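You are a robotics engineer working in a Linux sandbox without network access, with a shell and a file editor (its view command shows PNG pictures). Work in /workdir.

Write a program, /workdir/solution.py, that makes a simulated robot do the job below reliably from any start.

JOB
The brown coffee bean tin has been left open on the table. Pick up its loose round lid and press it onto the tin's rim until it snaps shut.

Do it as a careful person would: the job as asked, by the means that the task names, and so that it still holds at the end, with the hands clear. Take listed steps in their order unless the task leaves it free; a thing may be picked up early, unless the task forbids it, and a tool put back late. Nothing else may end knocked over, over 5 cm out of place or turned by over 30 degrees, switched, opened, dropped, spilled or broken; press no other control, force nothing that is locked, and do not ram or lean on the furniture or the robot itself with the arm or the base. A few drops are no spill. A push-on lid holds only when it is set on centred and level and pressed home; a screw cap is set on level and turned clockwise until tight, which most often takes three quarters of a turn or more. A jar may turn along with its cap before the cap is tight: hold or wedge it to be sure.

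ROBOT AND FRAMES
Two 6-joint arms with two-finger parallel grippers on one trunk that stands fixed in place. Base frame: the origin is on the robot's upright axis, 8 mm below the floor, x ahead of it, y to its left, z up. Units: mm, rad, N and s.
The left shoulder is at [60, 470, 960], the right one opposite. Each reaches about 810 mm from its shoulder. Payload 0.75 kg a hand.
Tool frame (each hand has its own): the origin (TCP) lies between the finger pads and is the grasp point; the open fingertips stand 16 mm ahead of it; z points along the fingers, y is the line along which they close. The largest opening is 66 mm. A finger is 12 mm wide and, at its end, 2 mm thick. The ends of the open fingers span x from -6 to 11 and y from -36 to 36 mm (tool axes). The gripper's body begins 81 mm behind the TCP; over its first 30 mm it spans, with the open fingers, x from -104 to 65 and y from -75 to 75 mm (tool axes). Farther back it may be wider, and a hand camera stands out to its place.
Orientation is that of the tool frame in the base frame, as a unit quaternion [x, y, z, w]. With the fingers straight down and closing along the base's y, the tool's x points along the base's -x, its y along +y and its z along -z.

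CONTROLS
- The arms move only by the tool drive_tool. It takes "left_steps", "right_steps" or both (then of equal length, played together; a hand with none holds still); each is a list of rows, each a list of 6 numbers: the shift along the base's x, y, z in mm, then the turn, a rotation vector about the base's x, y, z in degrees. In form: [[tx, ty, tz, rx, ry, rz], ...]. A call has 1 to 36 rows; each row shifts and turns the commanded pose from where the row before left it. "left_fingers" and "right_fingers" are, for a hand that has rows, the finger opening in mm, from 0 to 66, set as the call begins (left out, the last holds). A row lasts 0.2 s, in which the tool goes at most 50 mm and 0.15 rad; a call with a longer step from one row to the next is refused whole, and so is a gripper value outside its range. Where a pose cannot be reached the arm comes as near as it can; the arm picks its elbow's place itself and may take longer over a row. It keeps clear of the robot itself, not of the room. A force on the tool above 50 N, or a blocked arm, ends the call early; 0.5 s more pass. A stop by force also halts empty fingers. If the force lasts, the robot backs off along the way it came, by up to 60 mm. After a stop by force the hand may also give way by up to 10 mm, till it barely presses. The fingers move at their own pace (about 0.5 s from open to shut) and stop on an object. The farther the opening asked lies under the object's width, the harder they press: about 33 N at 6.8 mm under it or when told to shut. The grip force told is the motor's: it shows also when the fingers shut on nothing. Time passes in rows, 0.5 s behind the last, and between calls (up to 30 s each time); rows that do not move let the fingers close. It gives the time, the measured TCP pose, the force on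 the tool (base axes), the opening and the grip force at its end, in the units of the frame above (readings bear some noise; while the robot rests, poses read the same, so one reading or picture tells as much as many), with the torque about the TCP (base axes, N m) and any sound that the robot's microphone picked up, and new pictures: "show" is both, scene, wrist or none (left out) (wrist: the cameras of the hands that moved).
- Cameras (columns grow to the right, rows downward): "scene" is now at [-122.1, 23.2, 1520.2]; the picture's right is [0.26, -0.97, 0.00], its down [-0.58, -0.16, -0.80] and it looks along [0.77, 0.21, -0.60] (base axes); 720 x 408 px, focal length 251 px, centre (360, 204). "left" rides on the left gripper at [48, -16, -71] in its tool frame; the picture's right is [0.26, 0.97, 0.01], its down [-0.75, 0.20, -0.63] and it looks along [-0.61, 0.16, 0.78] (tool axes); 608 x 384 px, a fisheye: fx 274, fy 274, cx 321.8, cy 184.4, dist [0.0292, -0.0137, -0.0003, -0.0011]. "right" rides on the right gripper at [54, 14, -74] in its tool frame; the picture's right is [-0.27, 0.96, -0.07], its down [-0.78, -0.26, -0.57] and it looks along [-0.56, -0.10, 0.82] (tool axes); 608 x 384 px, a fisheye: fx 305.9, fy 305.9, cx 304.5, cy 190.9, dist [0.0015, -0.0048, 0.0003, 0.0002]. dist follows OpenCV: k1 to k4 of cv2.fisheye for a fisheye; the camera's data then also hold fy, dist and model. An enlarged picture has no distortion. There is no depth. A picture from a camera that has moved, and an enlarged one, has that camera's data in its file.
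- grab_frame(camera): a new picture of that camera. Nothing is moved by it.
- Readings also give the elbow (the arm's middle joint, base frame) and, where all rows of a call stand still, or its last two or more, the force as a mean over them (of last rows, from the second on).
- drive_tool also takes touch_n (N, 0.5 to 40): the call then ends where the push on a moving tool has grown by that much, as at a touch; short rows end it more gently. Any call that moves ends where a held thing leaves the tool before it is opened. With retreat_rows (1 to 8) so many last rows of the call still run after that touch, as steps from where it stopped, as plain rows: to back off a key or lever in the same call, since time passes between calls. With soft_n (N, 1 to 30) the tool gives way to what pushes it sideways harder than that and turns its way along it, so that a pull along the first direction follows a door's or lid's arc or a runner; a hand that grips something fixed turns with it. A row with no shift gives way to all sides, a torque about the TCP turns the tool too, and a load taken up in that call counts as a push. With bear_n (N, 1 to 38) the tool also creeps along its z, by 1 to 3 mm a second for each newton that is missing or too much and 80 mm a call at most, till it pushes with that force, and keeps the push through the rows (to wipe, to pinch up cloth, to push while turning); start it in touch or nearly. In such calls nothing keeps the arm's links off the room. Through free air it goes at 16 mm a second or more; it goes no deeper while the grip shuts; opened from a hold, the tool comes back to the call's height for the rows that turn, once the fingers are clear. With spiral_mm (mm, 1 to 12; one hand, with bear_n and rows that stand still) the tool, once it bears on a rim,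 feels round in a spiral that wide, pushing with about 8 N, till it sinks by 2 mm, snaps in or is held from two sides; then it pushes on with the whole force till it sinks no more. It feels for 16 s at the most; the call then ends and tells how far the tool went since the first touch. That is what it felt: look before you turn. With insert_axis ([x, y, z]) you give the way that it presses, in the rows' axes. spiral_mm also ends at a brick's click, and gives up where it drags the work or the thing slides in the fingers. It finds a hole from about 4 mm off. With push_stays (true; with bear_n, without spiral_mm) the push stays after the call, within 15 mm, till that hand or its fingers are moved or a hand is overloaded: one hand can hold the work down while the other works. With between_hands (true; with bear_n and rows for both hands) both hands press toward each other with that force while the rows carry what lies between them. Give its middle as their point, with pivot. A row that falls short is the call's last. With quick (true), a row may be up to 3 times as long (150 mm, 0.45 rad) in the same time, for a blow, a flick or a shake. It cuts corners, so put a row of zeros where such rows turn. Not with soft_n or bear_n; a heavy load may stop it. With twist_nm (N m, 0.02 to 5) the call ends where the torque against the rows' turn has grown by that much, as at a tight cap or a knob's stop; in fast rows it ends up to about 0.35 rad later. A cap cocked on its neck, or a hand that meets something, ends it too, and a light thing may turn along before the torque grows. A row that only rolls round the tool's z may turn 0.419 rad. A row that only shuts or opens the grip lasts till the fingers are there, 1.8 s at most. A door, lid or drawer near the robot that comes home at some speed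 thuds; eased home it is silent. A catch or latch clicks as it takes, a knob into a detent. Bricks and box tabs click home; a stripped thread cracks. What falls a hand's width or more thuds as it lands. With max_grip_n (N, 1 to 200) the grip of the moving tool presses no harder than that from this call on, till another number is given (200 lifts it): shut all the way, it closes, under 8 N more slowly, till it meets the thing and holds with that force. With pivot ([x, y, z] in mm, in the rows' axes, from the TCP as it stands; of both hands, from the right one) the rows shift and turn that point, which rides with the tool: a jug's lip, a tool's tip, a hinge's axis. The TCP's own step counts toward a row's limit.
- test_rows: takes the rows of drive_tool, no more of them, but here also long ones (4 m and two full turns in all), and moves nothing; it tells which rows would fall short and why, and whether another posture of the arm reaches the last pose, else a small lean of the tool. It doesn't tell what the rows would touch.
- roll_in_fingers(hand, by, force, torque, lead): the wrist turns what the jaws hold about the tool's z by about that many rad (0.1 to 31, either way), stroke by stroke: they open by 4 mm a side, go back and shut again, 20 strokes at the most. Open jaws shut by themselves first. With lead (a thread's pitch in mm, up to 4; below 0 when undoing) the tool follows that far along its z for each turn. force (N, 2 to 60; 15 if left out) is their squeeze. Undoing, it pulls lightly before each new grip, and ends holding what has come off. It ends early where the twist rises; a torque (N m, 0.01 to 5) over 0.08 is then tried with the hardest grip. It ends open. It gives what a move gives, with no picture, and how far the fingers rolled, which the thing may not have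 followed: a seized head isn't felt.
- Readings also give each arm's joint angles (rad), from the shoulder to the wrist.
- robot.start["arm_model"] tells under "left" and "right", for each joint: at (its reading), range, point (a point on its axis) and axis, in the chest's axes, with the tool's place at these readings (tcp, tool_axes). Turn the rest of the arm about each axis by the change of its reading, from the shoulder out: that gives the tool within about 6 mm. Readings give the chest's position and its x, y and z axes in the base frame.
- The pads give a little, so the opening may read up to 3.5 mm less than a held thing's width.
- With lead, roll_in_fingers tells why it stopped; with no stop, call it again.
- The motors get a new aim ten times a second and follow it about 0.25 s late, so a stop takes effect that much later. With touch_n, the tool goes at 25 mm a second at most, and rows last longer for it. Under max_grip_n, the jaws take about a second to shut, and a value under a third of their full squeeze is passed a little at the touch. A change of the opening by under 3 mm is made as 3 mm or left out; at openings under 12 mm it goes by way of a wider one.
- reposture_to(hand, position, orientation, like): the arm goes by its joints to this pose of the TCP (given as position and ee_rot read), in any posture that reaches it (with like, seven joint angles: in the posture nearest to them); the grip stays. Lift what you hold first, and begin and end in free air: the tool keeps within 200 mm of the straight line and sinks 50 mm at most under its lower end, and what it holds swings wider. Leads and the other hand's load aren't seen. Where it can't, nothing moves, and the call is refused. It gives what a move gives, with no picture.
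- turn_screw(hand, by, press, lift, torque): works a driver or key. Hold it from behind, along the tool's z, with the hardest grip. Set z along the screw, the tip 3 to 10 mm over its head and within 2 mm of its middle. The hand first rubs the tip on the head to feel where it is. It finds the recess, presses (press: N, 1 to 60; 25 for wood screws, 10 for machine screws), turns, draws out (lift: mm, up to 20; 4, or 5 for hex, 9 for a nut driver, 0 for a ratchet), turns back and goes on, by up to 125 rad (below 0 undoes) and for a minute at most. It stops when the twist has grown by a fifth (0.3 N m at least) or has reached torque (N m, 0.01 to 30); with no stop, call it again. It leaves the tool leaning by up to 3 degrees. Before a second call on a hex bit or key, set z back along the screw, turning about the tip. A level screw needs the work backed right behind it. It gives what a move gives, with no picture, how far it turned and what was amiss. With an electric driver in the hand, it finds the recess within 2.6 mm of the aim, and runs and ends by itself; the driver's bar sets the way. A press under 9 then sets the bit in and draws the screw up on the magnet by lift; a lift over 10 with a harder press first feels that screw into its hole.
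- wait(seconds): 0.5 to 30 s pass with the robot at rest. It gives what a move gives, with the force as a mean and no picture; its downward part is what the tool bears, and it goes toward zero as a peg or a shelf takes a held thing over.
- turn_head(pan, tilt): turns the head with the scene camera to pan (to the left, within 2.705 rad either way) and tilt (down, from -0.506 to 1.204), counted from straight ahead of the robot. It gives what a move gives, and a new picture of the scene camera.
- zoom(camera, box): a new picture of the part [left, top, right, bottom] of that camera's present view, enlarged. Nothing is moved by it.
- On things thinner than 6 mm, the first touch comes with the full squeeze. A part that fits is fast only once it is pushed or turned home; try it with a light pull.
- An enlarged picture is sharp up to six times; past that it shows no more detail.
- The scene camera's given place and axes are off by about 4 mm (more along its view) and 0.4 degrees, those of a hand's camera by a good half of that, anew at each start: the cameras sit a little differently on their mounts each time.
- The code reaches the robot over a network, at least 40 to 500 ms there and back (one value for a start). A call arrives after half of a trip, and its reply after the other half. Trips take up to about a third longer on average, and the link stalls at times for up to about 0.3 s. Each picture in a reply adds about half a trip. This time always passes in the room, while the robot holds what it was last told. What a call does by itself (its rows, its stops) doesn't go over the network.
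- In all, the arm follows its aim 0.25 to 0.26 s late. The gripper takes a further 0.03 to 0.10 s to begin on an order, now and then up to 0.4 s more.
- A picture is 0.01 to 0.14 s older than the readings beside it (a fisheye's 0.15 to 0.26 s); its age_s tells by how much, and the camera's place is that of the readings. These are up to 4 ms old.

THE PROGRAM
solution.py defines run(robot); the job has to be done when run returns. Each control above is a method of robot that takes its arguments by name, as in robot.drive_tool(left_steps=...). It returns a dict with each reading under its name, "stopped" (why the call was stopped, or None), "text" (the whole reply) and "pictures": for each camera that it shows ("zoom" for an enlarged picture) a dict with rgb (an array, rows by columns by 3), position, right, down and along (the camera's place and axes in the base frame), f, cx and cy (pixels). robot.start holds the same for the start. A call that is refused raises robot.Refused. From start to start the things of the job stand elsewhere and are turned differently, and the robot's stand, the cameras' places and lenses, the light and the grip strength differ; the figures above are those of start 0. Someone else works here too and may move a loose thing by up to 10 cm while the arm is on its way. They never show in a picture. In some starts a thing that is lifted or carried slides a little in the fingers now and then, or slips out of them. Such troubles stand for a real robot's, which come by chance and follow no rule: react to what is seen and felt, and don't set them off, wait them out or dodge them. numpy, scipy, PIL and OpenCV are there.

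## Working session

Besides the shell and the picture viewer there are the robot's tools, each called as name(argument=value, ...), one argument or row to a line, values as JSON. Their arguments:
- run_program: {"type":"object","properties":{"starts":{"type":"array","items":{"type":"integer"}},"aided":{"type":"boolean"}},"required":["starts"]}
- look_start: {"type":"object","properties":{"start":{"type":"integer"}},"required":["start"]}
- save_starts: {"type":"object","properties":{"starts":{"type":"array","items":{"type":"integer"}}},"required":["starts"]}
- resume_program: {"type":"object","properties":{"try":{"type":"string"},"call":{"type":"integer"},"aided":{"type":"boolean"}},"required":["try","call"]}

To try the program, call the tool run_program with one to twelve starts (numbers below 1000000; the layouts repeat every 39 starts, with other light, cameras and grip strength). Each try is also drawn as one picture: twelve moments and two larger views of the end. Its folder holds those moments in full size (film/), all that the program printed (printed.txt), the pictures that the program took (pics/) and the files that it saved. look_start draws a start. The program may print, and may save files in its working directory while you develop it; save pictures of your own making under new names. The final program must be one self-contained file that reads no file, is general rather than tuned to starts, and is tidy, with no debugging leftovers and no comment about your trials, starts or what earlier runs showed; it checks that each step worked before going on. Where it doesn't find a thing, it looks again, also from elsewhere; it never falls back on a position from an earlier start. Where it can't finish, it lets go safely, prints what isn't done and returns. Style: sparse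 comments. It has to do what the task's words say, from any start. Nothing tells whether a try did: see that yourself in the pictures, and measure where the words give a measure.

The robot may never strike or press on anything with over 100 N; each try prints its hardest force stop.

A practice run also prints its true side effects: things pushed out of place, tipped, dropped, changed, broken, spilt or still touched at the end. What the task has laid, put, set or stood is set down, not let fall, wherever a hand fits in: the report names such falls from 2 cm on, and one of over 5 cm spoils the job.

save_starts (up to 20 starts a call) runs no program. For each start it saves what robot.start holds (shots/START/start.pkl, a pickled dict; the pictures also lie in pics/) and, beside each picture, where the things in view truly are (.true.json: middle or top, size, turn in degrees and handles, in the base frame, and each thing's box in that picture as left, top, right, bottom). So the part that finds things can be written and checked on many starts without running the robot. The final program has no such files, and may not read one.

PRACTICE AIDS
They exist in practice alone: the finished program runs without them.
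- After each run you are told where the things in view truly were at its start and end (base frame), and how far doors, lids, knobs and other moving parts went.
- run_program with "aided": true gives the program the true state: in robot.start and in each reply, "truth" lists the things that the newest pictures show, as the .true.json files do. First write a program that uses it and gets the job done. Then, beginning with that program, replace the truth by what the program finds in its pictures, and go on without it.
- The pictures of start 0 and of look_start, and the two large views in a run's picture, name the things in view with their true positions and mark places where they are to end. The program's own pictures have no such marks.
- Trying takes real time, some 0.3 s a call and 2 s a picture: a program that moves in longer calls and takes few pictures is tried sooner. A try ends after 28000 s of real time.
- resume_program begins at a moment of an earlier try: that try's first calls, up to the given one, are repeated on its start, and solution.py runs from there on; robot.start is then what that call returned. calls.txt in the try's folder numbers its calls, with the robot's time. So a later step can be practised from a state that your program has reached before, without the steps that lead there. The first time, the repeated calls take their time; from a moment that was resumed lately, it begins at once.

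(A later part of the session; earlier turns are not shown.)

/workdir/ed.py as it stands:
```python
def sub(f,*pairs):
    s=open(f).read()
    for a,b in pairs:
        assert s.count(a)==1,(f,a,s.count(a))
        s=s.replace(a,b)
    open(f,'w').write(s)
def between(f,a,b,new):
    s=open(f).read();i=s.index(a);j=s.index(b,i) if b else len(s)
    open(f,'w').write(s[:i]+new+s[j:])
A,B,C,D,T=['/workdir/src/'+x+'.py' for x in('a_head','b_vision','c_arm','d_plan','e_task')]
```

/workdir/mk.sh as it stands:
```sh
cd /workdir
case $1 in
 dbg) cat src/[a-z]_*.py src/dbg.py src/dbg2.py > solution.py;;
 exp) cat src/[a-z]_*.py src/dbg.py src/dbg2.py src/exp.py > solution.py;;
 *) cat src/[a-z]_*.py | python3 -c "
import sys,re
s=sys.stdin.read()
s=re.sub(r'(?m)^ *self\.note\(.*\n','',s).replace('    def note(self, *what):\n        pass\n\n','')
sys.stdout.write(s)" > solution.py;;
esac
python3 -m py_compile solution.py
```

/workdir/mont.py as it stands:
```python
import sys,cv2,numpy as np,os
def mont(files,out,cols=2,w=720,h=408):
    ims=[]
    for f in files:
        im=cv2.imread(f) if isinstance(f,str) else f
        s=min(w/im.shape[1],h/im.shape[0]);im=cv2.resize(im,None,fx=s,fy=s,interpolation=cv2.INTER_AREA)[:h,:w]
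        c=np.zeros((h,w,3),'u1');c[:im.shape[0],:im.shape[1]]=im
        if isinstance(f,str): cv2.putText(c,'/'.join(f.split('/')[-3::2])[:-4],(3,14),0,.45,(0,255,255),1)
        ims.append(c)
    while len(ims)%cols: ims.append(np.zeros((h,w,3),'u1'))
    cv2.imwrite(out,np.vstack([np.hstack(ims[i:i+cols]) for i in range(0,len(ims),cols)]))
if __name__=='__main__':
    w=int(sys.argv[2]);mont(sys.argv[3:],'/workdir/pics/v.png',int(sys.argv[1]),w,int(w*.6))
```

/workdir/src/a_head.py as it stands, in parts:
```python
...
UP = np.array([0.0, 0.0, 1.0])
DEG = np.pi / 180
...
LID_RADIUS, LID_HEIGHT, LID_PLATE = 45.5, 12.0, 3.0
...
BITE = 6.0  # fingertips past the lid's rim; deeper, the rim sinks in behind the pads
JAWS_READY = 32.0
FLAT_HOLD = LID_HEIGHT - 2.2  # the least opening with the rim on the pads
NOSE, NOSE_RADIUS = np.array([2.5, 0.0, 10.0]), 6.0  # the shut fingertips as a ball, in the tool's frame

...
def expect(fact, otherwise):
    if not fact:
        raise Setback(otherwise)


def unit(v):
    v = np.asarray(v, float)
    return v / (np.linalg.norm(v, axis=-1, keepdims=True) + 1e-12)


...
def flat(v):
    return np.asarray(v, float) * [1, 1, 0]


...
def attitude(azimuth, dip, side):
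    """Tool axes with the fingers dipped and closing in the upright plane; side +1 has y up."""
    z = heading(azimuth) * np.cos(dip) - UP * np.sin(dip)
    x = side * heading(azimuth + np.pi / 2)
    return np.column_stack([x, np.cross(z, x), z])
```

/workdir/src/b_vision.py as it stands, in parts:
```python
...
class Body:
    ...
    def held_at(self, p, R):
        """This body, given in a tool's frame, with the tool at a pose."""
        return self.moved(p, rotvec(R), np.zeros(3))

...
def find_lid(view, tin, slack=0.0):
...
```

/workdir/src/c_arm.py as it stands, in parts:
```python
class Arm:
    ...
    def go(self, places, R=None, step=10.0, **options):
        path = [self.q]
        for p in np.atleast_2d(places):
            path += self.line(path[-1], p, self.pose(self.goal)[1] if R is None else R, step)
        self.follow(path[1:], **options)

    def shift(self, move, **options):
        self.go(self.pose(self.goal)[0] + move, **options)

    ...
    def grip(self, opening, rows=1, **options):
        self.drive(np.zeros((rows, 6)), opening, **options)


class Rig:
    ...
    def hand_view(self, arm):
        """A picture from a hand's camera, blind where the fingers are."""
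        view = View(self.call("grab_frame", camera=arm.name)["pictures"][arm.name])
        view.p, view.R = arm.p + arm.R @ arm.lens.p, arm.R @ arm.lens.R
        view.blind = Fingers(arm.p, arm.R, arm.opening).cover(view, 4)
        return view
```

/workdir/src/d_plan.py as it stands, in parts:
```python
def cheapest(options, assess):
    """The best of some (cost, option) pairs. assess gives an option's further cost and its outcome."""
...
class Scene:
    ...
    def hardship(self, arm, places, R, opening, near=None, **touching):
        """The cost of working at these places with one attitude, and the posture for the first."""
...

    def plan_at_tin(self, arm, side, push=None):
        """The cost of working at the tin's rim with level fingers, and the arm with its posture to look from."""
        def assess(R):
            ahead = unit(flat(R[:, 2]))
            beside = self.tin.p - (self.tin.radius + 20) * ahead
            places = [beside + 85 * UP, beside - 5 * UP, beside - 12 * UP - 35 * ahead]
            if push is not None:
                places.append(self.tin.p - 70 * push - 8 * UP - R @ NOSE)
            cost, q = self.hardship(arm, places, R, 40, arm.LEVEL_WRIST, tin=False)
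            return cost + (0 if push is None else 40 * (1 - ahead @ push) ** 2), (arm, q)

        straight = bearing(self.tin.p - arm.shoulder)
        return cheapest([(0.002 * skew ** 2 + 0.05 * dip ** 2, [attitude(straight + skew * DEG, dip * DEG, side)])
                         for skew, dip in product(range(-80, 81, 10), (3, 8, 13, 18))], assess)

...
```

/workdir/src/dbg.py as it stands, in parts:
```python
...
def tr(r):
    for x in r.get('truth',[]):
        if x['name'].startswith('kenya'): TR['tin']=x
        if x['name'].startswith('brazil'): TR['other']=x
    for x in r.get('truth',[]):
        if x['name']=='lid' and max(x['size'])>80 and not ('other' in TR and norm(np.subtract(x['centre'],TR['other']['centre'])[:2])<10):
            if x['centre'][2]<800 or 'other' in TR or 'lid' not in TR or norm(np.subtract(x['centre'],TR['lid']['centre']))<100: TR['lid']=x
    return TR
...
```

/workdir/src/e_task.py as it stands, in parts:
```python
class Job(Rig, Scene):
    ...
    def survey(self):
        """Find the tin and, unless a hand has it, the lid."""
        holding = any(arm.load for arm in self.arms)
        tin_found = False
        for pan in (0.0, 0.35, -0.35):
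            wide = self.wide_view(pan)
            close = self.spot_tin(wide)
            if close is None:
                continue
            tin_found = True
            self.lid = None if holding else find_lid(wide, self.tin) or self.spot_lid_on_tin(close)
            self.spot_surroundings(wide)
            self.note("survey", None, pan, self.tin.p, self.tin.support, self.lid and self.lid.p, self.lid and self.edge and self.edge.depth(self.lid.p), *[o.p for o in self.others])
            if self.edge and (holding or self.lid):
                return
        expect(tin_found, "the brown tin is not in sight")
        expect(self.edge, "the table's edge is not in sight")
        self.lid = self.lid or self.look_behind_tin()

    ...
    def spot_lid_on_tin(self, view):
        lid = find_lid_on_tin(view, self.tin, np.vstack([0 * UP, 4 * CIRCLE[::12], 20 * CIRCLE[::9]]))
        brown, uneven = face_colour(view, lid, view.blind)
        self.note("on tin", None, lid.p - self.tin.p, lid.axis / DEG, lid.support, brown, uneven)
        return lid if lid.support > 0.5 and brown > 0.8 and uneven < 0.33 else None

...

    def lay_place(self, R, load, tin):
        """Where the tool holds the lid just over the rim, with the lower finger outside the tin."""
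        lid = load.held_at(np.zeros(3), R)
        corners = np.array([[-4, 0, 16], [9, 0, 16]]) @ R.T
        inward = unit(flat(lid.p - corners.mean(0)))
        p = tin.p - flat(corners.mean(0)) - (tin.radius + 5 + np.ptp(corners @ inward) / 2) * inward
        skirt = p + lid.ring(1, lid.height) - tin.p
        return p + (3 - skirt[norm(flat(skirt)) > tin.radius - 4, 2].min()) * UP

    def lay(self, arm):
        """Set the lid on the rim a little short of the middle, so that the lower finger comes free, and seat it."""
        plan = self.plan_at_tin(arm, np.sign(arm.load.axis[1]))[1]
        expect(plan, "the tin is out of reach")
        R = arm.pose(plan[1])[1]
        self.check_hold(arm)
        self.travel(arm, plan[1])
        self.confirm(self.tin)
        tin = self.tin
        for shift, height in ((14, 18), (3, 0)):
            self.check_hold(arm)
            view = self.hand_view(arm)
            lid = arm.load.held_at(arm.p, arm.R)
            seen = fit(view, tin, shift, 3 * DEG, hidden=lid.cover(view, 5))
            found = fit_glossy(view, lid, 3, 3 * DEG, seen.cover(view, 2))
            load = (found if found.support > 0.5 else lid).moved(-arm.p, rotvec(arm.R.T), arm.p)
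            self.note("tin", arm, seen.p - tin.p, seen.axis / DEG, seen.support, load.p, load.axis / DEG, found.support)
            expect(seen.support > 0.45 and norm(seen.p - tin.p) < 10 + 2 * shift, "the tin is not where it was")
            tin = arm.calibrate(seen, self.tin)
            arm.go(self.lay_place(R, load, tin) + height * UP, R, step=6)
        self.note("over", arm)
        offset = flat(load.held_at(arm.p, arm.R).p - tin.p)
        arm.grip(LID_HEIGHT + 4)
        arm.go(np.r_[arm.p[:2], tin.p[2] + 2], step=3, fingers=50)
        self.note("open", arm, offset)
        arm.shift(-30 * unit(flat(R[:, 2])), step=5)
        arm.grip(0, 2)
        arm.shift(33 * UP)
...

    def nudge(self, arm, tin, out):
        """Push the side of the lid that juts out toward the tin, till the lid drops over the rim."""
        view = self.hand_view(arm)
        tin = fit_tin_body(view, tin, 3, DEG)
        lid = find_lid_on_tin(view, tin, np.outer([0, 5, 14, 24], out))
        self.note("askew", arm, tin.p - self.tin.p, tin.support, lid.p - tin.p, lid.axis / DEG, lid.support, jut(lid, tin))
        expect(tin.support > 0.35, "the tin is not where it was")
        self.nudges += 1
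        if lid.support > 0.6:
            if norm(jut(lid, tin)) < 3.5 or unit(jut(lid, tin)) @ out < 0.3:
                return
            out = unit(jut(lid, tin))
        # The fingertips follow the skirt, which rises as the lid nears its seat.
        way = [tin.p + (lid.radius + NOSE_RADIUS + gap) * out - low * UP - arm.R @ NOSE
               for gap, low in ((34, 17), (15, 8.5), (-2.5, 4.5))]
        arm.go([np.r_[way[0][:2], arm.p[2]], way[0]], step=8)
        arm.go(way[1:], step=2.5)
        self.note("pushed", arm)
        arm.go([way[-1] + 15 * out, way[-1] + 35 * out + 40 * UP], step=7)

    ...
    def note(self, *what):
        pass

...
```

run_program(
  starts=[0,15,1,36],
  aided=true,
)

```text
start 0: the program ran to its end; ended at 129 s after 66 calls; force stops 0; side effects: none; picture: runs/023_start0/film.png
truly, at the start (base frame, mm): kenya bean tin middle [528.0, -124.0, 786.0], turned -10.0 degrees; lid middle [517.0, 74.0, 734.0], turned -26.0 degrees; lid middle [656.0, 231.0, 841.0], turned -133.0 degrees; brazil bean tin middle [656.0, 231.0, 786.0], turned -133.0 degrees
truly, at the end (base frame, mm): kenya bean tin middle [533.0, -119.0, 786.0], turned -11.0 degrees
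The lid has snapped shut on the tin.

start 15: the program ran to its end; ended at 359 s after 139 calls; force stops 0; side effects: none; picture: runs/023_start15/film.png
truly, at the start (base frame, mm): kenya bean tin middle [455.0, 48.0, 780.0], turned 138.0 degrees; lid middle [557.0, 87.0, 728.0], turned -167.0 degrees; table wiping cloth middle [252.0, -316.0, 722.0], its own corners [[239.0, -157.0, 723.0], [96.0, -322.0, 723.0], [262.0, -467.0, 723.0], [405.0, -302.0, 723.0]], 100% lying open
truly, at the end (base frame, mm): kenya bean tin middle [458.0, 45.0, 780.0], turned 138.0 degrees; lid middle [557.0, -489.0, 806.0], turned -105.0 degrees; table wiping cloth middle [252.0, -316.0, 722.0], its own corners [[239.0, -157.0, 723.0], [96.0, -322.0, 723.0], [262.0, -467.0, 723.0], [405.0, -302.0, 723.0]], 100% lying open; onion jar middle [557.0, -489.0, 766.0], turned -105.0 degrees; spray bottle trigger middle [700.0, -593.0, 947.0], turned to -0.0 degrees (shut 0.0, open 20.0)
truly, parts that move: spray bottle trigger turns from 0 (shut) to 20 (open) degrees: -0 at the start, -0 to -0 on the way, -0 at the end
Not done: the tin is not shut; the lid is not where it was.

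start 1: the program ran to its end; ended at 166 s after 72 calls; force stops 0; side effects: none; picture: runs/023_start1/film.png
truly, at the start (base frame, mm): kenya bean tin middle [552.0, -267.0, 773.0], turned -158.0 degrees; lid middle [438.0, -21.0, 721.0], turned -136.0 degrees; table wiping cloth middle [556.0, -513.0, 716.0], its own corners [[428.0, -419.0, 716.0], [459.0, -634.0, 716.0], [677.0, -604.0, 716.0], [646.0, -388.0, 716.0]], 100% lying open; lid middle [659.0, 193.0, 828.0], turned -72.0 degrees
truly, at the end (base frame, mm): kenya bean tin middle [553.0, -267.0, 773.0], turned -158.0 degrees; lid middle [553.0, -267.0, 828.0], turned 170.0 degrees
The lid has snapped shut on the tin.

start 36: the program ran to its end; ended at 200 s after 103 calls; force stops 0; side effects: none; picture: runs/023_start36/film.png
truly, at the start (base frame, mm): kenya bean tin middle [426.0, 38.0, 786.0], turned -154.0 degrees; table wiping cloth middle [312.0, -197.0, 728.0], its own corners [[304.0, -39.0, 728.0], [156.0, -199.0, 728.0], [317.0, -349.0, 728.0], [465.0, -188.0, 728.0]], 100% lying open; lid middle [631.0, 214.0, 734.0], turned -137.0 degrees
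truly, at the end (base frame, mm): kenya bean tin middle [427.0, 36.0, 786.0], turned -154.0 degrees; lid middle [620.0, -371.0, 812.0], turned -98.0 degrees; linen napkin middle [532.0, -574.0, 728.0], its own corners [[534.0, -383.0, 728.0], [347.0, -565.0, 728.0], [528.0, -756.0, 728.0], [715.0, -574.0, 728.0]], 100% lying open
The lid has snapped shut on the tin.
```

```bash
cd /workdir && cat > lg.sh <<'E'
# usage: lg.sh run start pattern
grep -E "${3:-.}" /workdir/runs/$1_start$2/log.txt | sed -E 's/ F\[[^]]*\]//; s/ p\[[^]]*\]//; s/ 5[67]\.[0-9]\]/]/g'
E
sh lg.sh 023 0 | tail -n +4; echo; sh lg.sh 023 15 | tail -n +6 | head -24; for s in 1 36; do echo; sh lg.sh 023 $s 'SETB|lifted|droop|pushed|open|pressed|after|snap|on tin'; done; grep -c . runs/023_start1/calls.txt
```

```text
#19 after l err[-0.7 1.3 1.5] w0.0 | 21.82 || lid[477, 70, 734]/0 tin[528, -124, 786]/0
#23 survey 0.00 [527.1 -121.5 840.2] 1.00 [477.1 72.9 733.7] 21.02 [656.1 236.6 843.2] || lid[477, 70, 734]/0 tin[528, -124, 786]/0
#25 confirm [0.2 -0.1 -0.0] 0.93 0.72 || lid[477, 70, 734]/0 tin[528, -124, 786]/0
#28 near r err[0.7 -0.8 -1.0] w32.0 | 16.00 30.00 [-0.8 -0.8 0.9] [0.1 0.7 -0.3 -3.0 1.1 -1.7] || lid[477, 70, 734]/0 tin[528, -124, 786]/0
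#30 around r err[0.3 0.2 -1.7] w32.0 |  || lid[477, 70, 734]/0 tin[528, -124, 786]/0
#33 lifted r err[-0.6 0.4 -0.6] w10.5 |  || lid[499, 85, 770]/17 tin[528, -124, 786]/0
#35 confirm [0.1 0.2 -0.0] 0.94 0.75 || lid[519, -133, 925]/4 tin[528, -124, 786]/0
#36 tin r err[-1.5 -0.5 -1.9] w10.5 | [-1.4 -0.3 -3.8] [0.2 1.0] 0.88 [-4.8 3.2 51.3] [-0.4 57.1 4.2] 0.62 || lid[519, -133, 925]/4 tin[528, -124, 786]/0
#38 tin r err[-1.1 -0.5 -2.7] w10.5 | [0.5 0.5 -2.5] [0.3 -0.3] 0.95 [-1.8 5.3 49.1] [-0.7 57.3 0.9] 0.87 || lid[513, -127, 873]/4 tin[528, -124, 786]/0
#39 over r err[-1.4 -0.8 1.0] w10.5 |  || lid[516, -130, 852]/5 tin[528, -124, 786]/0
#41 open r err[-0.8 0.2 -0.9] w49.6 | [-13.8 -7.7 0.0] || lid[514, -131, 846]/12 tin[528, -124, 786]/0
#45 askew r err[-0.5 -0.0 -1.4] w0.0 | [-0.8 0.4 1.2] 0.99 [-13.7 -7.6 8.8] [-11.2 -6.5 55.8] 0.91 [-15.5 -8.5 0.0] || lid[514, -131, 846]/12 tin[528, -124, 786]/0
#47 pushed r err[-0.7 0.8 -1.6] w0.0 |  || lid[531, -122, 842]/0 tin[531, -122, 786]/0
#51 on tin [1.0 0.5 4.7] [2.1 -1.4] 0.98 1.00 0.06 || lid[531, -122, 842]/0 tin[531, -122, 786]/0
#51 survey 0.00 [529.7 -119.7 840.2] 1.00 [530.7 -119.3 845.0] 54.41 [656.1 236.6 843.2] || lid[531, -122, 842]/0 tin[531, -122, 786]/0
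#53 top r err[4.9 -0.7 -0.2] w0.0 | [-0.4 3.8 2.3] [3.1 -1.9] 1.00 1.00 0.34 || lid[531, -122, 842]/0 tin[531, -122, 786]/0
#55 top r err[2.2 -0.5 2.8] w0.0 | [-0.5 -2.0 1.7] [1.3 -2.1] 0.84 1.00 0.42 || lid[531, -122, 842]/0 tin[531, -122, 786]/0
#59 ['heard: snap']
#60 pressed r err[0.2 -1.0 -0.1] w0.0 | 9 [0.2 -1.0 1.5] || lid[533, -120, 841]/0 tin[533, -120, 786]/0
#66 on tin [1.0 0.4 1.7] [0.1 0.1] 0.98 1.00 0.05 || lid[533, -119, 841]/0 tin[533, -119, 786]/0
#66 survey 0.00 [531.6 -116.9 840.2] 0.99 [532.6 -116.4 841.9] 56.63 [656.1 236.6 843.2] || lid[533, -119, 841]/0 tin[533, -119, 786]/0

#25 confirm [-0.1 -0.3 -0.0] 0.97 0.91 || lid[533, 150, 728]/0 tin[455, 48, 780]/0
#28 near l err[-0.8 1.0 -1.1] w32.0 | 8.00 -0.00 [-0.5 0.4 0.1] [-0.3 -0.2 -0.7 3.3 1.4 -1.4] || lid[533, 150, 728]/0 tin[455, 48, 780]/0
#30 around l err[-0.4 0.8 -0.6] w32.0 |  || lid[533, 150, 728]/0 tin[455, 48, 780]/0
#33 lifted l err[0.2 -0.3 -0.1] w10.9 |  || lid[550, 131, 759]/8 tin[455, 48, 780]/0
#35 confirm [-0.0 0.0 0.0] 0.99 0.73 || lid[450, 52, 919]/4 tin[455, 48, 780]/0
#36 tin l err[0.8 -0.2 0.2] w10.9 | [-4.0 -0.4 0.1] [1.0 -0.0] 0.78 [3.3 -5.9 51.4] [0.1 -57.3 0.3] 0.75 || lid[450, 52, 919]/4 tin[455, 48, 780]/0
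#38 tin l err[-1.8 -0.5 -0.3] w10.9 | [0.6 1.2 -0.3] [-0.0 -0.0] 0.83 [3.5 -6.1 52.4] [0.7 -57.3 0.2] 0.62 || lid[445, 55, 865]/4 tin[455, 48, 780]/0
#39 over l err[-1.7 -1.8 -0.6] w10.9 |  || lid[445, 55, 847]/4 tin[455, 48, 780]/0
#41 open l err[-0.0 -0.6 -0.2] w49.9 | [-8.7 6.0 0.0] || lid[445, 55, 841]/12 tin[455, 48, 780]/0
#45 askew l err[-2.1 -1.3 -0.6] w0.0 | [0.3 1.0 -0.8] 0.72 [-11.0 7.9 9.1] [-9.5 6.6] 1.00 [-13.0 9.2 0.0] || lid[445, 55, 841]/12 tin[455, 48, 780]/0
#47 pushed l err[-0.9 -0.8 -0.3] w0.0 |  || lid[458, 45, 836]/0 tin[458, 45, 780]/0
#51 survey 0.00 [463.7 41.7 838.7] 0.95 [629.4 -560.3 735.2] 602.34 [769.2 150.9 841.7] || lid[458, 45, 836]/0 tin[458, 45, 780]/0
#53 SETBACK the lid is not where it was || lid[458, 45, 836]/0 tin[458, 45, 780]/0
#56 survey 0.00 [463.7 41.6 838.7] 0.94 [629.2 -560.1 735.2] 602.11 [767.0 148.9 841.7] || lid[458, 45, 836]/0 tin[458, 45, 780]/0
#58 SETBACK the lid is not where it was || lid[458, 45, 836]/0 tin[458, 45, 780]/0
#61 survey 0.00 [463.7 41.7 838.7] 0.96 [629.4 -560.3 735.2] 602.40 [767.0 148.9 841.7] || lid[458, 45, 836]/0 tin[458, 45, 780]/0
#63 SETBACK the lid is not where it was || lid[458, 45, 836]/0 tin[458, 45, 780]/0
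#66 survey 0.00 [463.7 41.7 838.7] 0.95 [629.3 -560.3 735.2] 602.24 [767.0 148.9 841.7] || lid[458, 45, 836]/0 tin[458, 45, 780]/0
#68 SETBACK the lid is not where it was || lid[458, 45, 836]/0 tin[458, 45, 780]/0
#71 survey 0.00 [463.7 41.6 838.7] 0.92 [629.3 -560.2 735.2] 602.21 [767.0 148.9 841.7] || lid[458, 45, 836]/0 tin[458, 45, 780]/0
#73 SETBACK the lid is not where it was || lid[458, 45, 836]/0 tin[458, 45, 780]/0
#76 survey 0.00 [463.7 41.7 838.7] 0.95 [629.5 -560.4 735.1] 602.45 [767.0 148.9 841.7] || lid[458, 45, 836]/0 tin[458, 45, 780]/0
#78 SETBACK the lid is not where it was || lid[458, 45, 836]/0 tin[458, 45, 780]/0
#81 survey 0.00 [463.7 41.7 838.7] 0.95 [629.3 -560.3 735.2] 602.28 [769.2 150.9 841.7] || lid[458, 45, 836]/0 tin[458, 45, 780]/0

#19 after r err[-1.5 -0.6 -0.1] w0.0 | 23.42 || lid[394, -18, 721]/0 tin[552, -267, 773]/0
#33 lifted r err[0.0 1.4 0.2] w11.0 |  || lid[423, -2, 765]/22 tin[552, -267, 773]/0
#41 open r err[-0.4 -0.5 -1.4] w49.9 | [-11.1 6.2 0.0] || lid[545, -260, 834]/11 tin[553, -267, 773]/0
#47 pushed r err[-1.2 3.7 0.4] w0.0 |  || lid[554, -270, 831]/1 tin[553, -268, 774]/1
#51 on tin [1.1 -0.6 2.6] [-0.2 0.1] 1.00 1.00 0.04 || lid[552, -267, 829]/0 tin[552, -267, 773]/0
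#65 ['heard: snap']
#66 pressed r err[-2.8 4.2 -0.1] w0.0 | 26 [-2.8 4.2 2.1] || lid[553, -267, 828]/0 tin[553, -267, 773]/0
#72 on tin [0.9 -0.4 2.0] [0.1 -0.1] 0.98 1.00 0.05 || lid[553, -267, 828]/0 tin[553, -267, 773]/0

#19 after l err[-1.1 0.7 -2.4] w0.0 | 20.00 || lid[597, 250, 734]/0 tin[426, 38, 786]/0
#33 lifted l err[-0.1 -0.0 0.4] w11.0 |  || lid[614, 232, 766]/6 tin[426, 38, 786]/0
#41 open l err[0.1 -0.2 -0.9] w49.8 | [-7.4 10.2 0.0] || lid[409, 73, 841]/22 tin[426, 38, 786]/0
#44 SETBACK the lid stayed in the fingers || lid[404, 82, 876]/3 tin[426, 38, 786]/0
#51 droop l err[-1.1 -0.4 -0.3] w9.6 |  || lid[415, 51, 873]/6 tin[426, 38, 786]/0
#55 SETBACK the lid hung askew in the fingers || lid[601, 247, 734]/0 tin[426, 38, 786]/0
#68 lifted l err[-0.6 -0.0 -0.1] w10.8 |  || lid[619, 225, 768]/10 tin[426, 38, 786]/0
#76 open l err[0.3 0.8 -0.2] w49.8 | [-3.4 7.6 0.0] || lid[422, 49, 847]/12 tin[426, 38, 786]/0
#82 pushed l err[-0.9 -1.9 2.2] w0.0 |  || lid[427, 37, 842]/0 tin[427, 37, 786]/0
#86 on tin [0.4 1.0 4.7] [0.4 0.5] 1.00 1.00 0.14 || lid[427, 37, 842]/0 tin[427, 37, 786]/0
#96 ['heard: snap']
#97 pressed l err[0.8 -0.1 -0.0] w0.0 | 15 [0.8 -0.1 2.8] || lid[428, 35, 841]/0 tin[428, 35, 786]/0
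#103 on tin [0.2 0.9 3.7] [0.7 0.5] 1.00 1.00 0.14 || lid[427, 36, 841]/0 tin[427, 36, 786]/0
72
```

```bash
cd /workdir && sed -n '9,21p' runs/023_start36/log.txt; ls runs/023_start36/pics/*.png | sed -n '14,22p'; python3 mont.py 3 520 runs/023_start36/fit035.jpg runs/023_start36/fit036.jpg runs/023_start36/fit038.jpg runs/023_start36/fit073.jpg runs/023_start15/fit050.jpg runs/023_start0/fit055.jpg
```

```text
#33 lifted l p[577.0 265.9 767.5] err[-0.1 -0.0 0.4] F[-6  2 -8] w11.0 |  || lid[614, 232, 766]/6 tin[426, 38, 786]/0
#35 confirm [0.1 0.3 0.0] 0.89 0.72 || lid[425, 46, 925]/2 tin[426, 38, 786]/0
#36 tin l p[393.9 85.0 923.2] err[-0.6 -0.4 2.1] F[ 10  -7 -13] w10.8 | [-7.4 0.4 3.0] [1.5 -0.8 57.3] 0.91 [2.1 -4.4 52.4] [-1.8 -57.3 0.9] 0.91 || lid[425, 46, 925]/2 tin[426, 38, 786]/0
#38 tin l p[393.3 88.0 873.1] err[-1.0 -0.9 0.1] F[-9  5  9] w10.8 | [-1.0 2.6 -0.5] [-0.4 0.0 57.3] 0.96 [2.1 -4.5 50.4] [-1.9 -57.3 1.1] 0.98 || lid[419, 47, 877]/2 tin[426, 38, 786]/0
#39 over l p[393.6 89.0 853.5] err[-0.9 -0.5 0.5] F[-8  6 10] w10.8 |  || lid[418, 50, 859]/2 tin[426, 38, 786]/0
#41 open l p[394.9 89.5 837.9] err[0.1 -0.2 -0.9] F[-7  7 11] w49.8 | [-7.4 10.2 0.0] || lid[409, 73, 841]/22 tin[426, 38, 786]/0
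#44 SETBACK the lid stayed in the fingers || lid[404, 82, 876]/3 tin[426, 38, 786]/0
#47 survey 0.00 [425.4 31.5 836.1] 0.92 None None [817.4 274.3 839.1] || lid[312, 472, 1046]/90 tin[426, 38, 786]/0
#49 confirm [0.0 0.4 0.0] 0.91 0.71 || lid[434, 54, 905]/8 tin[426, 38, 786]/0
#50 tin l p[392.8 85.2 920.9] err[-1.8 -0.1 -0.2] F[ 4 -3  6] w9.8 | [-15.7 -5.2 19.9] [-0.9 1.9 57.3] 0.92 [-1.2 -3.8 50.5] [-0.2 -57.3 1.6] 1.00 || lid[434, 54, 905]/8 tin[426, 38, 786]/0
#51 droop l p[387.3 88.2 873.6] err[-1.1 -0.4 -0.3] F[-2  3  8] w9.6 |  || lid[415, 51, 873]/6 tin[426, 38, 786]/0
#55 SETBACK the lid hung askew in the fingers || lid[601, 247, 734]/0 tin[426, 38, 786]/0
#58 survey 0.00 [425.4 31.5 836.1] 0.89 [597.9 240.1 731.7] 25.18 [817.4 274.3 839.1] || lid[601, 247, 734]/0 tin[426, 38, 786]/0
runs/023_start36/pics/032_left.png
runs/023_start36/pics/034_left.png
runs/023_start36/pics/043_zoom.png
runs/023_start36/pics/044_left.png
runs/023_start36/pics/047_left.png
runs/023_start36/pics/058_zoom.png
runs/023_start36/pics/059_zoom.png
runs/023_start36/pics/062_zoom.png
runs/023_start36/pics/063_left.png
```

View /workdir/pics/v.png

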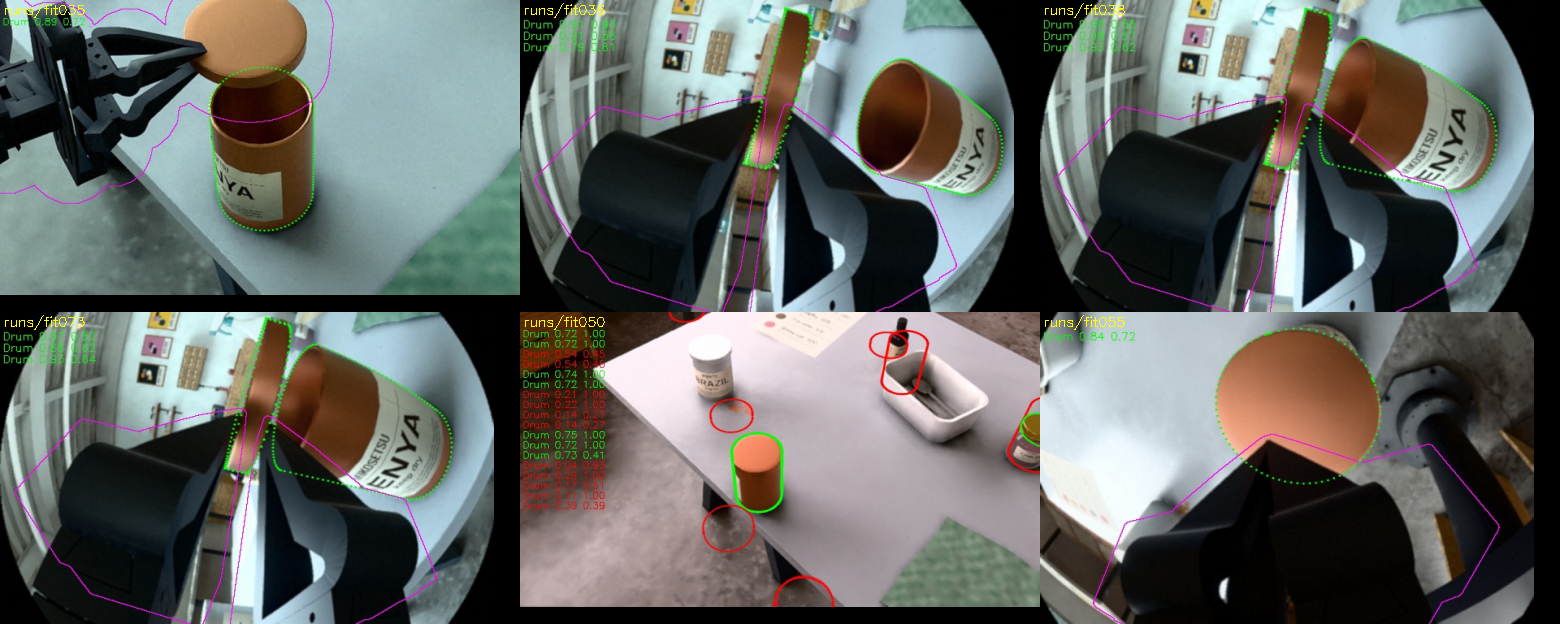

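```bash
cd /workdir && sed -n '38,42p' runs/023_start36/calls.txt; cat > src/exp.py <<'E'
def run(robot):
    def show(r,tag):
        t=tr(r);print(tag,np.array(r['left_position']),r['left_grip_width'],np.array(r['left_force']),[(k,t[k]['centre'],t[k]['tilt']) for k in('lid','tin') if k in t])
    show(robot.grab_frame(camera='left'),'start')
    Z=[[0]*6]
    show(robot.drive_tool(left_steps=Z,left_fingers=16,show='wrist'),'16')
    for w in (22,28,34,40,46,52):
        show(robot.drive_tool(left_steps=[[0,0,-2.5,0,0,0]],left_fingers=w,show='wrist'),w)
E
sh mk.sh exp
```

```text
38 63.3 s grab_frame
39 65.4 s drive_tool
40 66.4 s drive_tool
41 68.3 s drive_tool
42 70.7 s drive_tool
```

resume_program(
  try="023_start36",
  call=39,
  aided=true,
)

```text
start 36: the program crashed; ended at 66 s after 1 calls; force stops 0; side effects: kenya tin/cap is still touched; picture: runs/024_start36/film.png
truly, at the start (base frame, mm): kenya bean tin middle [426.0, 38.0, 786.0], turned -154.0 degrees; table wiping cloth middle [312.0, -197.0, 728.0], its own corners [[304.0, -39.0, 728.0], [156.0, -199.0, 728.0], [317.0, -349.0, 728.0], [465.0, -188.0, 728.0]], 100% lying open; lid middle [631.0, 214.0, 734.0], turned -137.0 degrees
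truly, at the end (base frame, mm): kenya bean tin middle [426.0, 38.0, 786.0], turned -154.0 degrees; lid middle [418.0, 50.0, 859.0], turned -150.0 degrees; table wiping cloth middle [312.0, -197.0, 728.0], its own corners [[304.0, -39.0, 728.0], [156.0, -199.0, 728.0], [317.0, -349.0, 728.0], [465.0, -188.0, 728.0]], 100% lying open; lid middle [620.0, -371.0, 812.0], turned -98.0 degrees; linen napkin middle [532.0, -574.0, 728.0], its own corners [[534.0, -383.0, 728.0], [347.0, -565.0, 728.0], [528.0, -756.0, 728.0], [715.0, -574.0, 728.0]], 100% lying open
Traceback (most recent call last):
  File "solution.py", line 1327, in run
    show(robot.grab_frame(camera='left'),'start')
    ~~~~^^^^^^^^^^^^^^^^^^^^^^^^^^^^^^^^^^^^^^^^^
  File "solution.py", line 1326, in show
    t=tr(r);print(tag,np.array(r['left_position']),r['left_grip_width'],np.array(r['left_force']),[(k,t[k]['centre'],t[k]['tilt']) for k in('lid','tin') if k in t])
                               ~^^^^^^^^^^^^^^^^^
KeyError: 'left_position'
```

```bash
cd /workdir && python3 mont.py 4 400 $(ls runs/024_start36/pics/*left.png | tail -8)
```

```text
(no output)
```

View /workdir/pics/v.png

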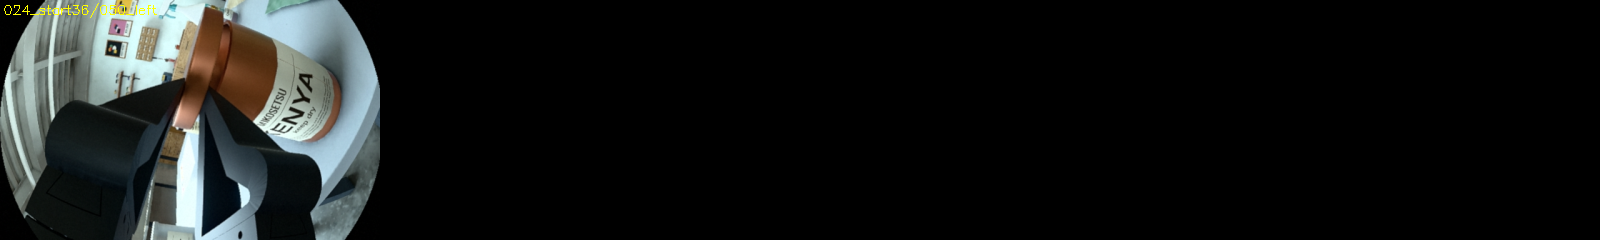

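```bash
cd /workdir && sed -i "s/show(robot.grab_frame(camera='left'),'start')/tr(robot.grab_frame(camera='scene'))/" src/exp.py && sh mk.sh exp
```

```text
(no output)
```

resume_program(
  try="023_start36",
  call=39,
  aided=true,
)

```text
start 36: the program ran to its end; ended at 73 s after 8 calls; force stops 0; side effects: kenya tin/cap is still touched; picture: runs/025_start36/film.png
truly, at the start (base frame, mm): kenya bean tin middle [426.0, 38.0, 786.0], turned -154.0 degrees; table wiping cloth middle [312.0, -197.0, 728.0], its own corners [[304.0, -39.0, 728.0], [156.0, -199.0, 728.0], [317.0, -349.0, 728.0], [465.0, -188.0, 728.0]], 100% lying open; lid middle [631.0, 214.0, 734.0], turned -137.0 degrees
truly, at the end (base frame, mm): kenya bean tin middle [426.0, 38.0, 786.0], turned -154.0 degrees; lid middle [409.0, 74.0, 840.0], turned -148.0 degrees; table wiping cloth middle [312.0, -197.0, 728.0], its own corners [[304.0, -39.0, 728.0], [156.0, -199.0, 728.0], [317.0, -349.0, 728.0], [465.0, -188.0, 728.0]], 100% lying open; lid middle [620.0, -371.0, 812.0], turned -98.0 degrees; linen napkin middle [532.0, -574.0, 728.0], its own corners [[534.0, -383.0, 728.0], [347.0, -565.0, 728.0], [528.0, -756.0, 728.0], [715.0, -574.0, 728.0]], 100% lying open
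16 [381.1  89.4 870.1] 16.0 [-7.   7.5 11.1] [('lid', [419.0, 50.0, 853.0], 7), ('tin', [426.0, 38.0, 786.0], 0)]
22 [380.2  88.2 869.2] 21.8 [-9.3  5.8 10.8] [('lid', [418.0, 50.0, 851.0], 3), ('tin', [426.0, 38.0, 786.0], 0)]
28 [380.   87.9 865.9] 27.8 [-8.   5.6  9.7] [('lid', [418.0, 50.0, 849.0], 2), ('tin', [426.0, 38.0, 786.0], 0)]
34 [381.2  89.  864.2] 33.8 [-7.5  6.7  9.6] [('lid', [418.0, 51.0, 848.0], 7), ('tin', [426.0, 38.0, 786.0], 0)]
40 [380.8  89.3 861.6] 39.8 [-8.5  6.1 10.6] [('lid', [418.0, 51.0, 847.0], 13), ('tin', [426.0, 38.0, 786.0], 0)]
46 [380.7  88.9 858.3] 45.8 [-6.3  6.7 10.9] [('lid', [412.0, 66.0, 843.0], 18), ('tin', [426.0, 38.0, 786.0], 0)]
52 [380.7  89.  855.9] 52.0 [-7.5  4.9 10. ] [('lid', [409.0, 74.0, 840.0], 23), ('tin', [426.0, 38.0, 786.0], 0)]
```

```bash
cd /workdir && python3 mont.py 4 400 $(ls runs/025_start36/pics/*left.png | tail -8)
```

```text
(no output)
```

View /workdir/pics/v.png

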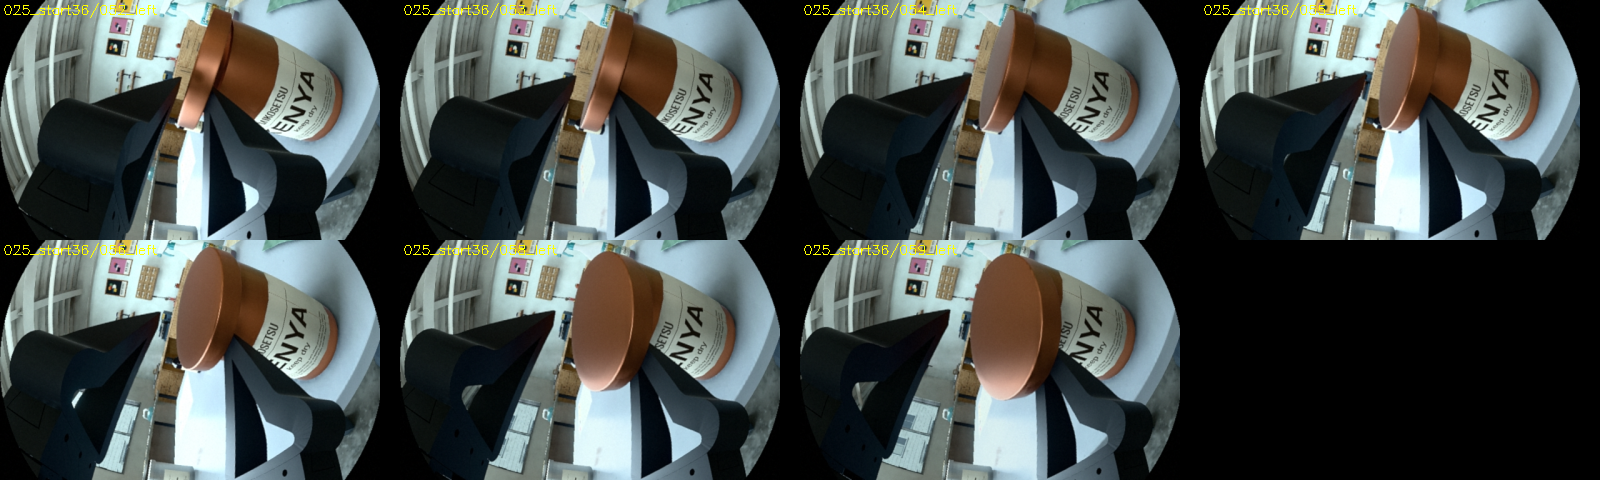

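```bash
cd /workdir && cp -r src src_p2 && cat > e4.py <<'E'
from ed import *
sub(A,("JAWS_READY = 32.0\n","JAWS_READY = 32.0\nHOOK_DIP = 13  # degrees\n"))
sub(D,("def plan_at_tin(self, arm, side, push=None):","def plan_at_tin(self, arm, side, push=None):"),
("""            places = [beside + 85 * UP, beside - 5 * UP, beside - 12 * UP - 35 * ahead]
            if push is not None:
                places.append(self.tin.p - 70 * push - 8 * UP - R @ NOSE)
            cost, q = self.hardship(arm, places, R, 40,""","""            places = [beside + 90 * UP, beside + 10 * UP + 20 * ahead, beside + 10 * UP - 30 * ahead]
            if push is not None:
                places += [self.tin.p - gap * push - 12 * UP - R @ NOSE for gap in (85, 48)]
            cost, q = self.hardship(arm, places, R, 20,"""),
("""        return cheapest([(0.002 * skew ** 2 + 0.05 * dip ** 2, [attitude(straight + skew * DEG, dip * DEG, side)])
                         for skew, dip in product(range(-80, 81, 10), (3, 8, 13, 18))], assess)""",
"""        return cheapest([(0.002 * skew ** 2 + 0.5 * (dip - HOOK_DIP) ** 2, [attitude(straight + skew * DEG, dip * DEG, side)])
                         for skew, dip in product(range(-80, 81, 10), (HOOK_DIP, HOOK_DIP + 5))], assess)"""))
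between(T,"    def lay_place(","    def lay(",'''    def hook_place(self, R, load, tin):
        """Where the tool has the low, far side of the lid's skirt against the rim's outside, and the way to that side."""
        lid = load.held_at(np.zeros(3), R)
        far = unit(flat(lid.axis))
        low = lid.p + tin.radius * unit(far - (far @ lid.axis) * lid.axis) - lid.height * lid.axis
        return tin.p + tin.radius * unit(far - (far @ tin.axis) * tin.axis) - low, far

''')
between(T,"            arm.go(self.lay_place(","    def nudge(",'''            hook, far = self.hook_place(R, load, tin)
            arm.go(hook + 8 * far + height * UP, R, step=6 if height > 0 else 3)
        self.note("over", arm)
        arm.go(hook - 5 * far + height * UP, step=2, free=False)
        self.hand_view(arm)
        self.note("hooked", arm)
        arm.grip(LID_HEIGHT + 10)
        self.hand_view(arm)
        self.note("open", arm)
        arm.go(arm.p - [10 * far + 4 * UP, 22 * far + 4 * UP], step=2, free=False)
        self.hand_view(arm)
        self.note("back", arm)
        arm.grip(0, 2)
        arm.shift(33 * UP)
        expect(arm.opening < 3, "the lid stayed in the fingers")
        arm.load, self.nudges = None, 0

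''')
sub(T,("Set the lid on the rim a little short of the middle, so that the lower finger comes free, and seat it.","Hook the lid's far side over the rim, which centres it, and draw the lower finger out from under it."),
("((14, 18), (3, 0))","((14, 24), (3, 9), (2, -5.5))"),
("find_lid(wide, self.tin) or self.spot_lid_on_tin(close)","self.spot_lid_on_tin(close) or find_lid(wide, self.tin)"))
E
python3 e4.py && sh mk.sh dbg
```

```text
(no output)
```

run_program(
  starts=[36,15,4,2],
  aided=true,
)

```text
start 36: the program ran to its end; ended at 186 s after 92 calls; force stops 0; side effects: none; picture: runs/026_start36/film.png
truly, at the start (base frame, mm): kenya bean tin middle [426.0, 38.0, 786.0], turned -154.0 degrees; table wiping cloth middle [312.0, -197.0, 728.0], its own corners [[304.0, -39.0, 728.0], [156.0, -199.0, 728.0], [317.0, -349.0, 728.0], [465.0, -188.0, 728.0]], 100% lying open; lid middle [631.0, 214.0, 734.0], turned -137.0 degrees
truly, at the end (base frame, mm): kenya bean tin middle [420.0, 44.0, 786.0], turned -154.0 degrees; lid middle [620.0, -371.0, 812.0], turned -98.0 degrees; linen napkin middle [532.0, -574.0, 728.0], its own corners [[534.0, -383.0, 728.0], [347.0, -565.0, 728.0], [528.0, -756.0, 728.0], [715.0, -574.0, 728.0]], 100% lying open
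The lid has snapped shut on the tin.

start 15: the program ran to its end; ended at 290 s after 135 calls; force stops 0; side effects: none; picture: runs/026_start15/film.png
truly, at the start (base frame, mm): kenya bean tin middle [455.0, 48.0, 780.0], turned 138.0 degrees; lid middle [557.0, 87.0, 728.0], turned -167.0 degrees; table wiping cloth middle [252.0, -316.0, 722.0], its own corners [[239.0, -157.0, 723.0], [96.0, -322.0, 723.0], [262.0, -467.0, 723.0], [405.0, -302.0, 723.0]], 100% lying open
truly, at the end (base frame, mm): kenya bean tin middle [430.0, 72.0, 780.0], turned 140.0 degrees; lid middle [557.0, -489.0, 806.0], turned -105.0 degrees; table wiping cloth middle [252.0, -316.0, 722.0], its own corners [[239.0, -157.0, 723.0], [96.0, -322.0, 723.0], [262.0, -467.0, 723.0], [405.0, -302.0, 723.0]], 100% lying open; onion jar middle [557.0, -489.0, 766.0], turned -105.0 degrees; spray bottle trigger middle [700.0, -593.0, 947.0], turned to -0.0 degrees (shut 0.0, open 20.0)
truly, parts that move: spray bottle trigger turns from 0 (shut) to 20 (open) degrees: -0 at the start, -0 to -0 on the way, -0 at the end
The lid has snapped shut on the tin.

start 4: the program ran to its end; ended at 165 s after 85 calls; force stops 0; side effects: none; picture: runs/026_start4/film.png
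truly, at the start (base frame, mm): kenya bean tin middle [442.0, -218.0, 777.0], turned 72.0 degrees; lid middle [433.0, -19.0, 725.0], turned -92.0 degrees; table wiping cloth middle [554.0, -503.0, 720.0], its own corners [[425.0, -410.0, 720.0], [458.0, -626.0, 720.0], [676.0, -593.0, 720.0], [643.0, -378.0, 720.0]], 100% lying open; lid middle [628.0, 216.0, 832.0], turned -69.0 degrees
truly, at the end (base frame, mm): kenya bean tin middle [440.0, -218.0, 777.0], turned 72.0 degrees; lid middle [440.0, -218.0, 832.0], turned -107.0 degrees; table wiping cloth middle [554.0, -503.0, 720.0], its own corners [[425.0, -410.0, 720.0], [458.0, -626.0, 720.0], [676.0, -593.0, 720.0], [643.0, -378.0, 720.0]], 100% lying open
The lid has snapped shut on the tin.

start 2: the program ran to its end; ended at 191 s after 99 calls; force stops 0; side effects: none; picture: runs/026_start2/film.png
truly, at the start (base frame, mm): kenya bean tin middle [504.0, -212.0, 787.0], turned -99.0 degrees; lid middle [491.0, -17.0, 735.0], turned -79.0 degrees; table wiping cloth middle [531.0, -522.0, 730.0], its own corners [[418.0, -411.0, 730.0], [418.0, -629.0, 730.0], [638.0, -629.0, 730.0], [638.0, -411.0, 730.0]], 100% lying open; lid middle [729.0, 161.0, 842.0], turned -108.0 degrees
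truly, at the end (base frame, mm): kenya bean tin middle [479.0, -225.0, 787.0], turned -113.0 degrees; lid middle [479.0, -225.0, 842.0], turned -85.0 degrees; table wiping cloth middle [531.0, -522.0, 730.0], its own corners [[418.0, -411.0, 730.0], [418.0, -629.0, 730.0], [638.0, -629.0, 730.0], [638.0, -411.0, 730.0]], 100% lying open
The lid has snapped shut on the tin.
```

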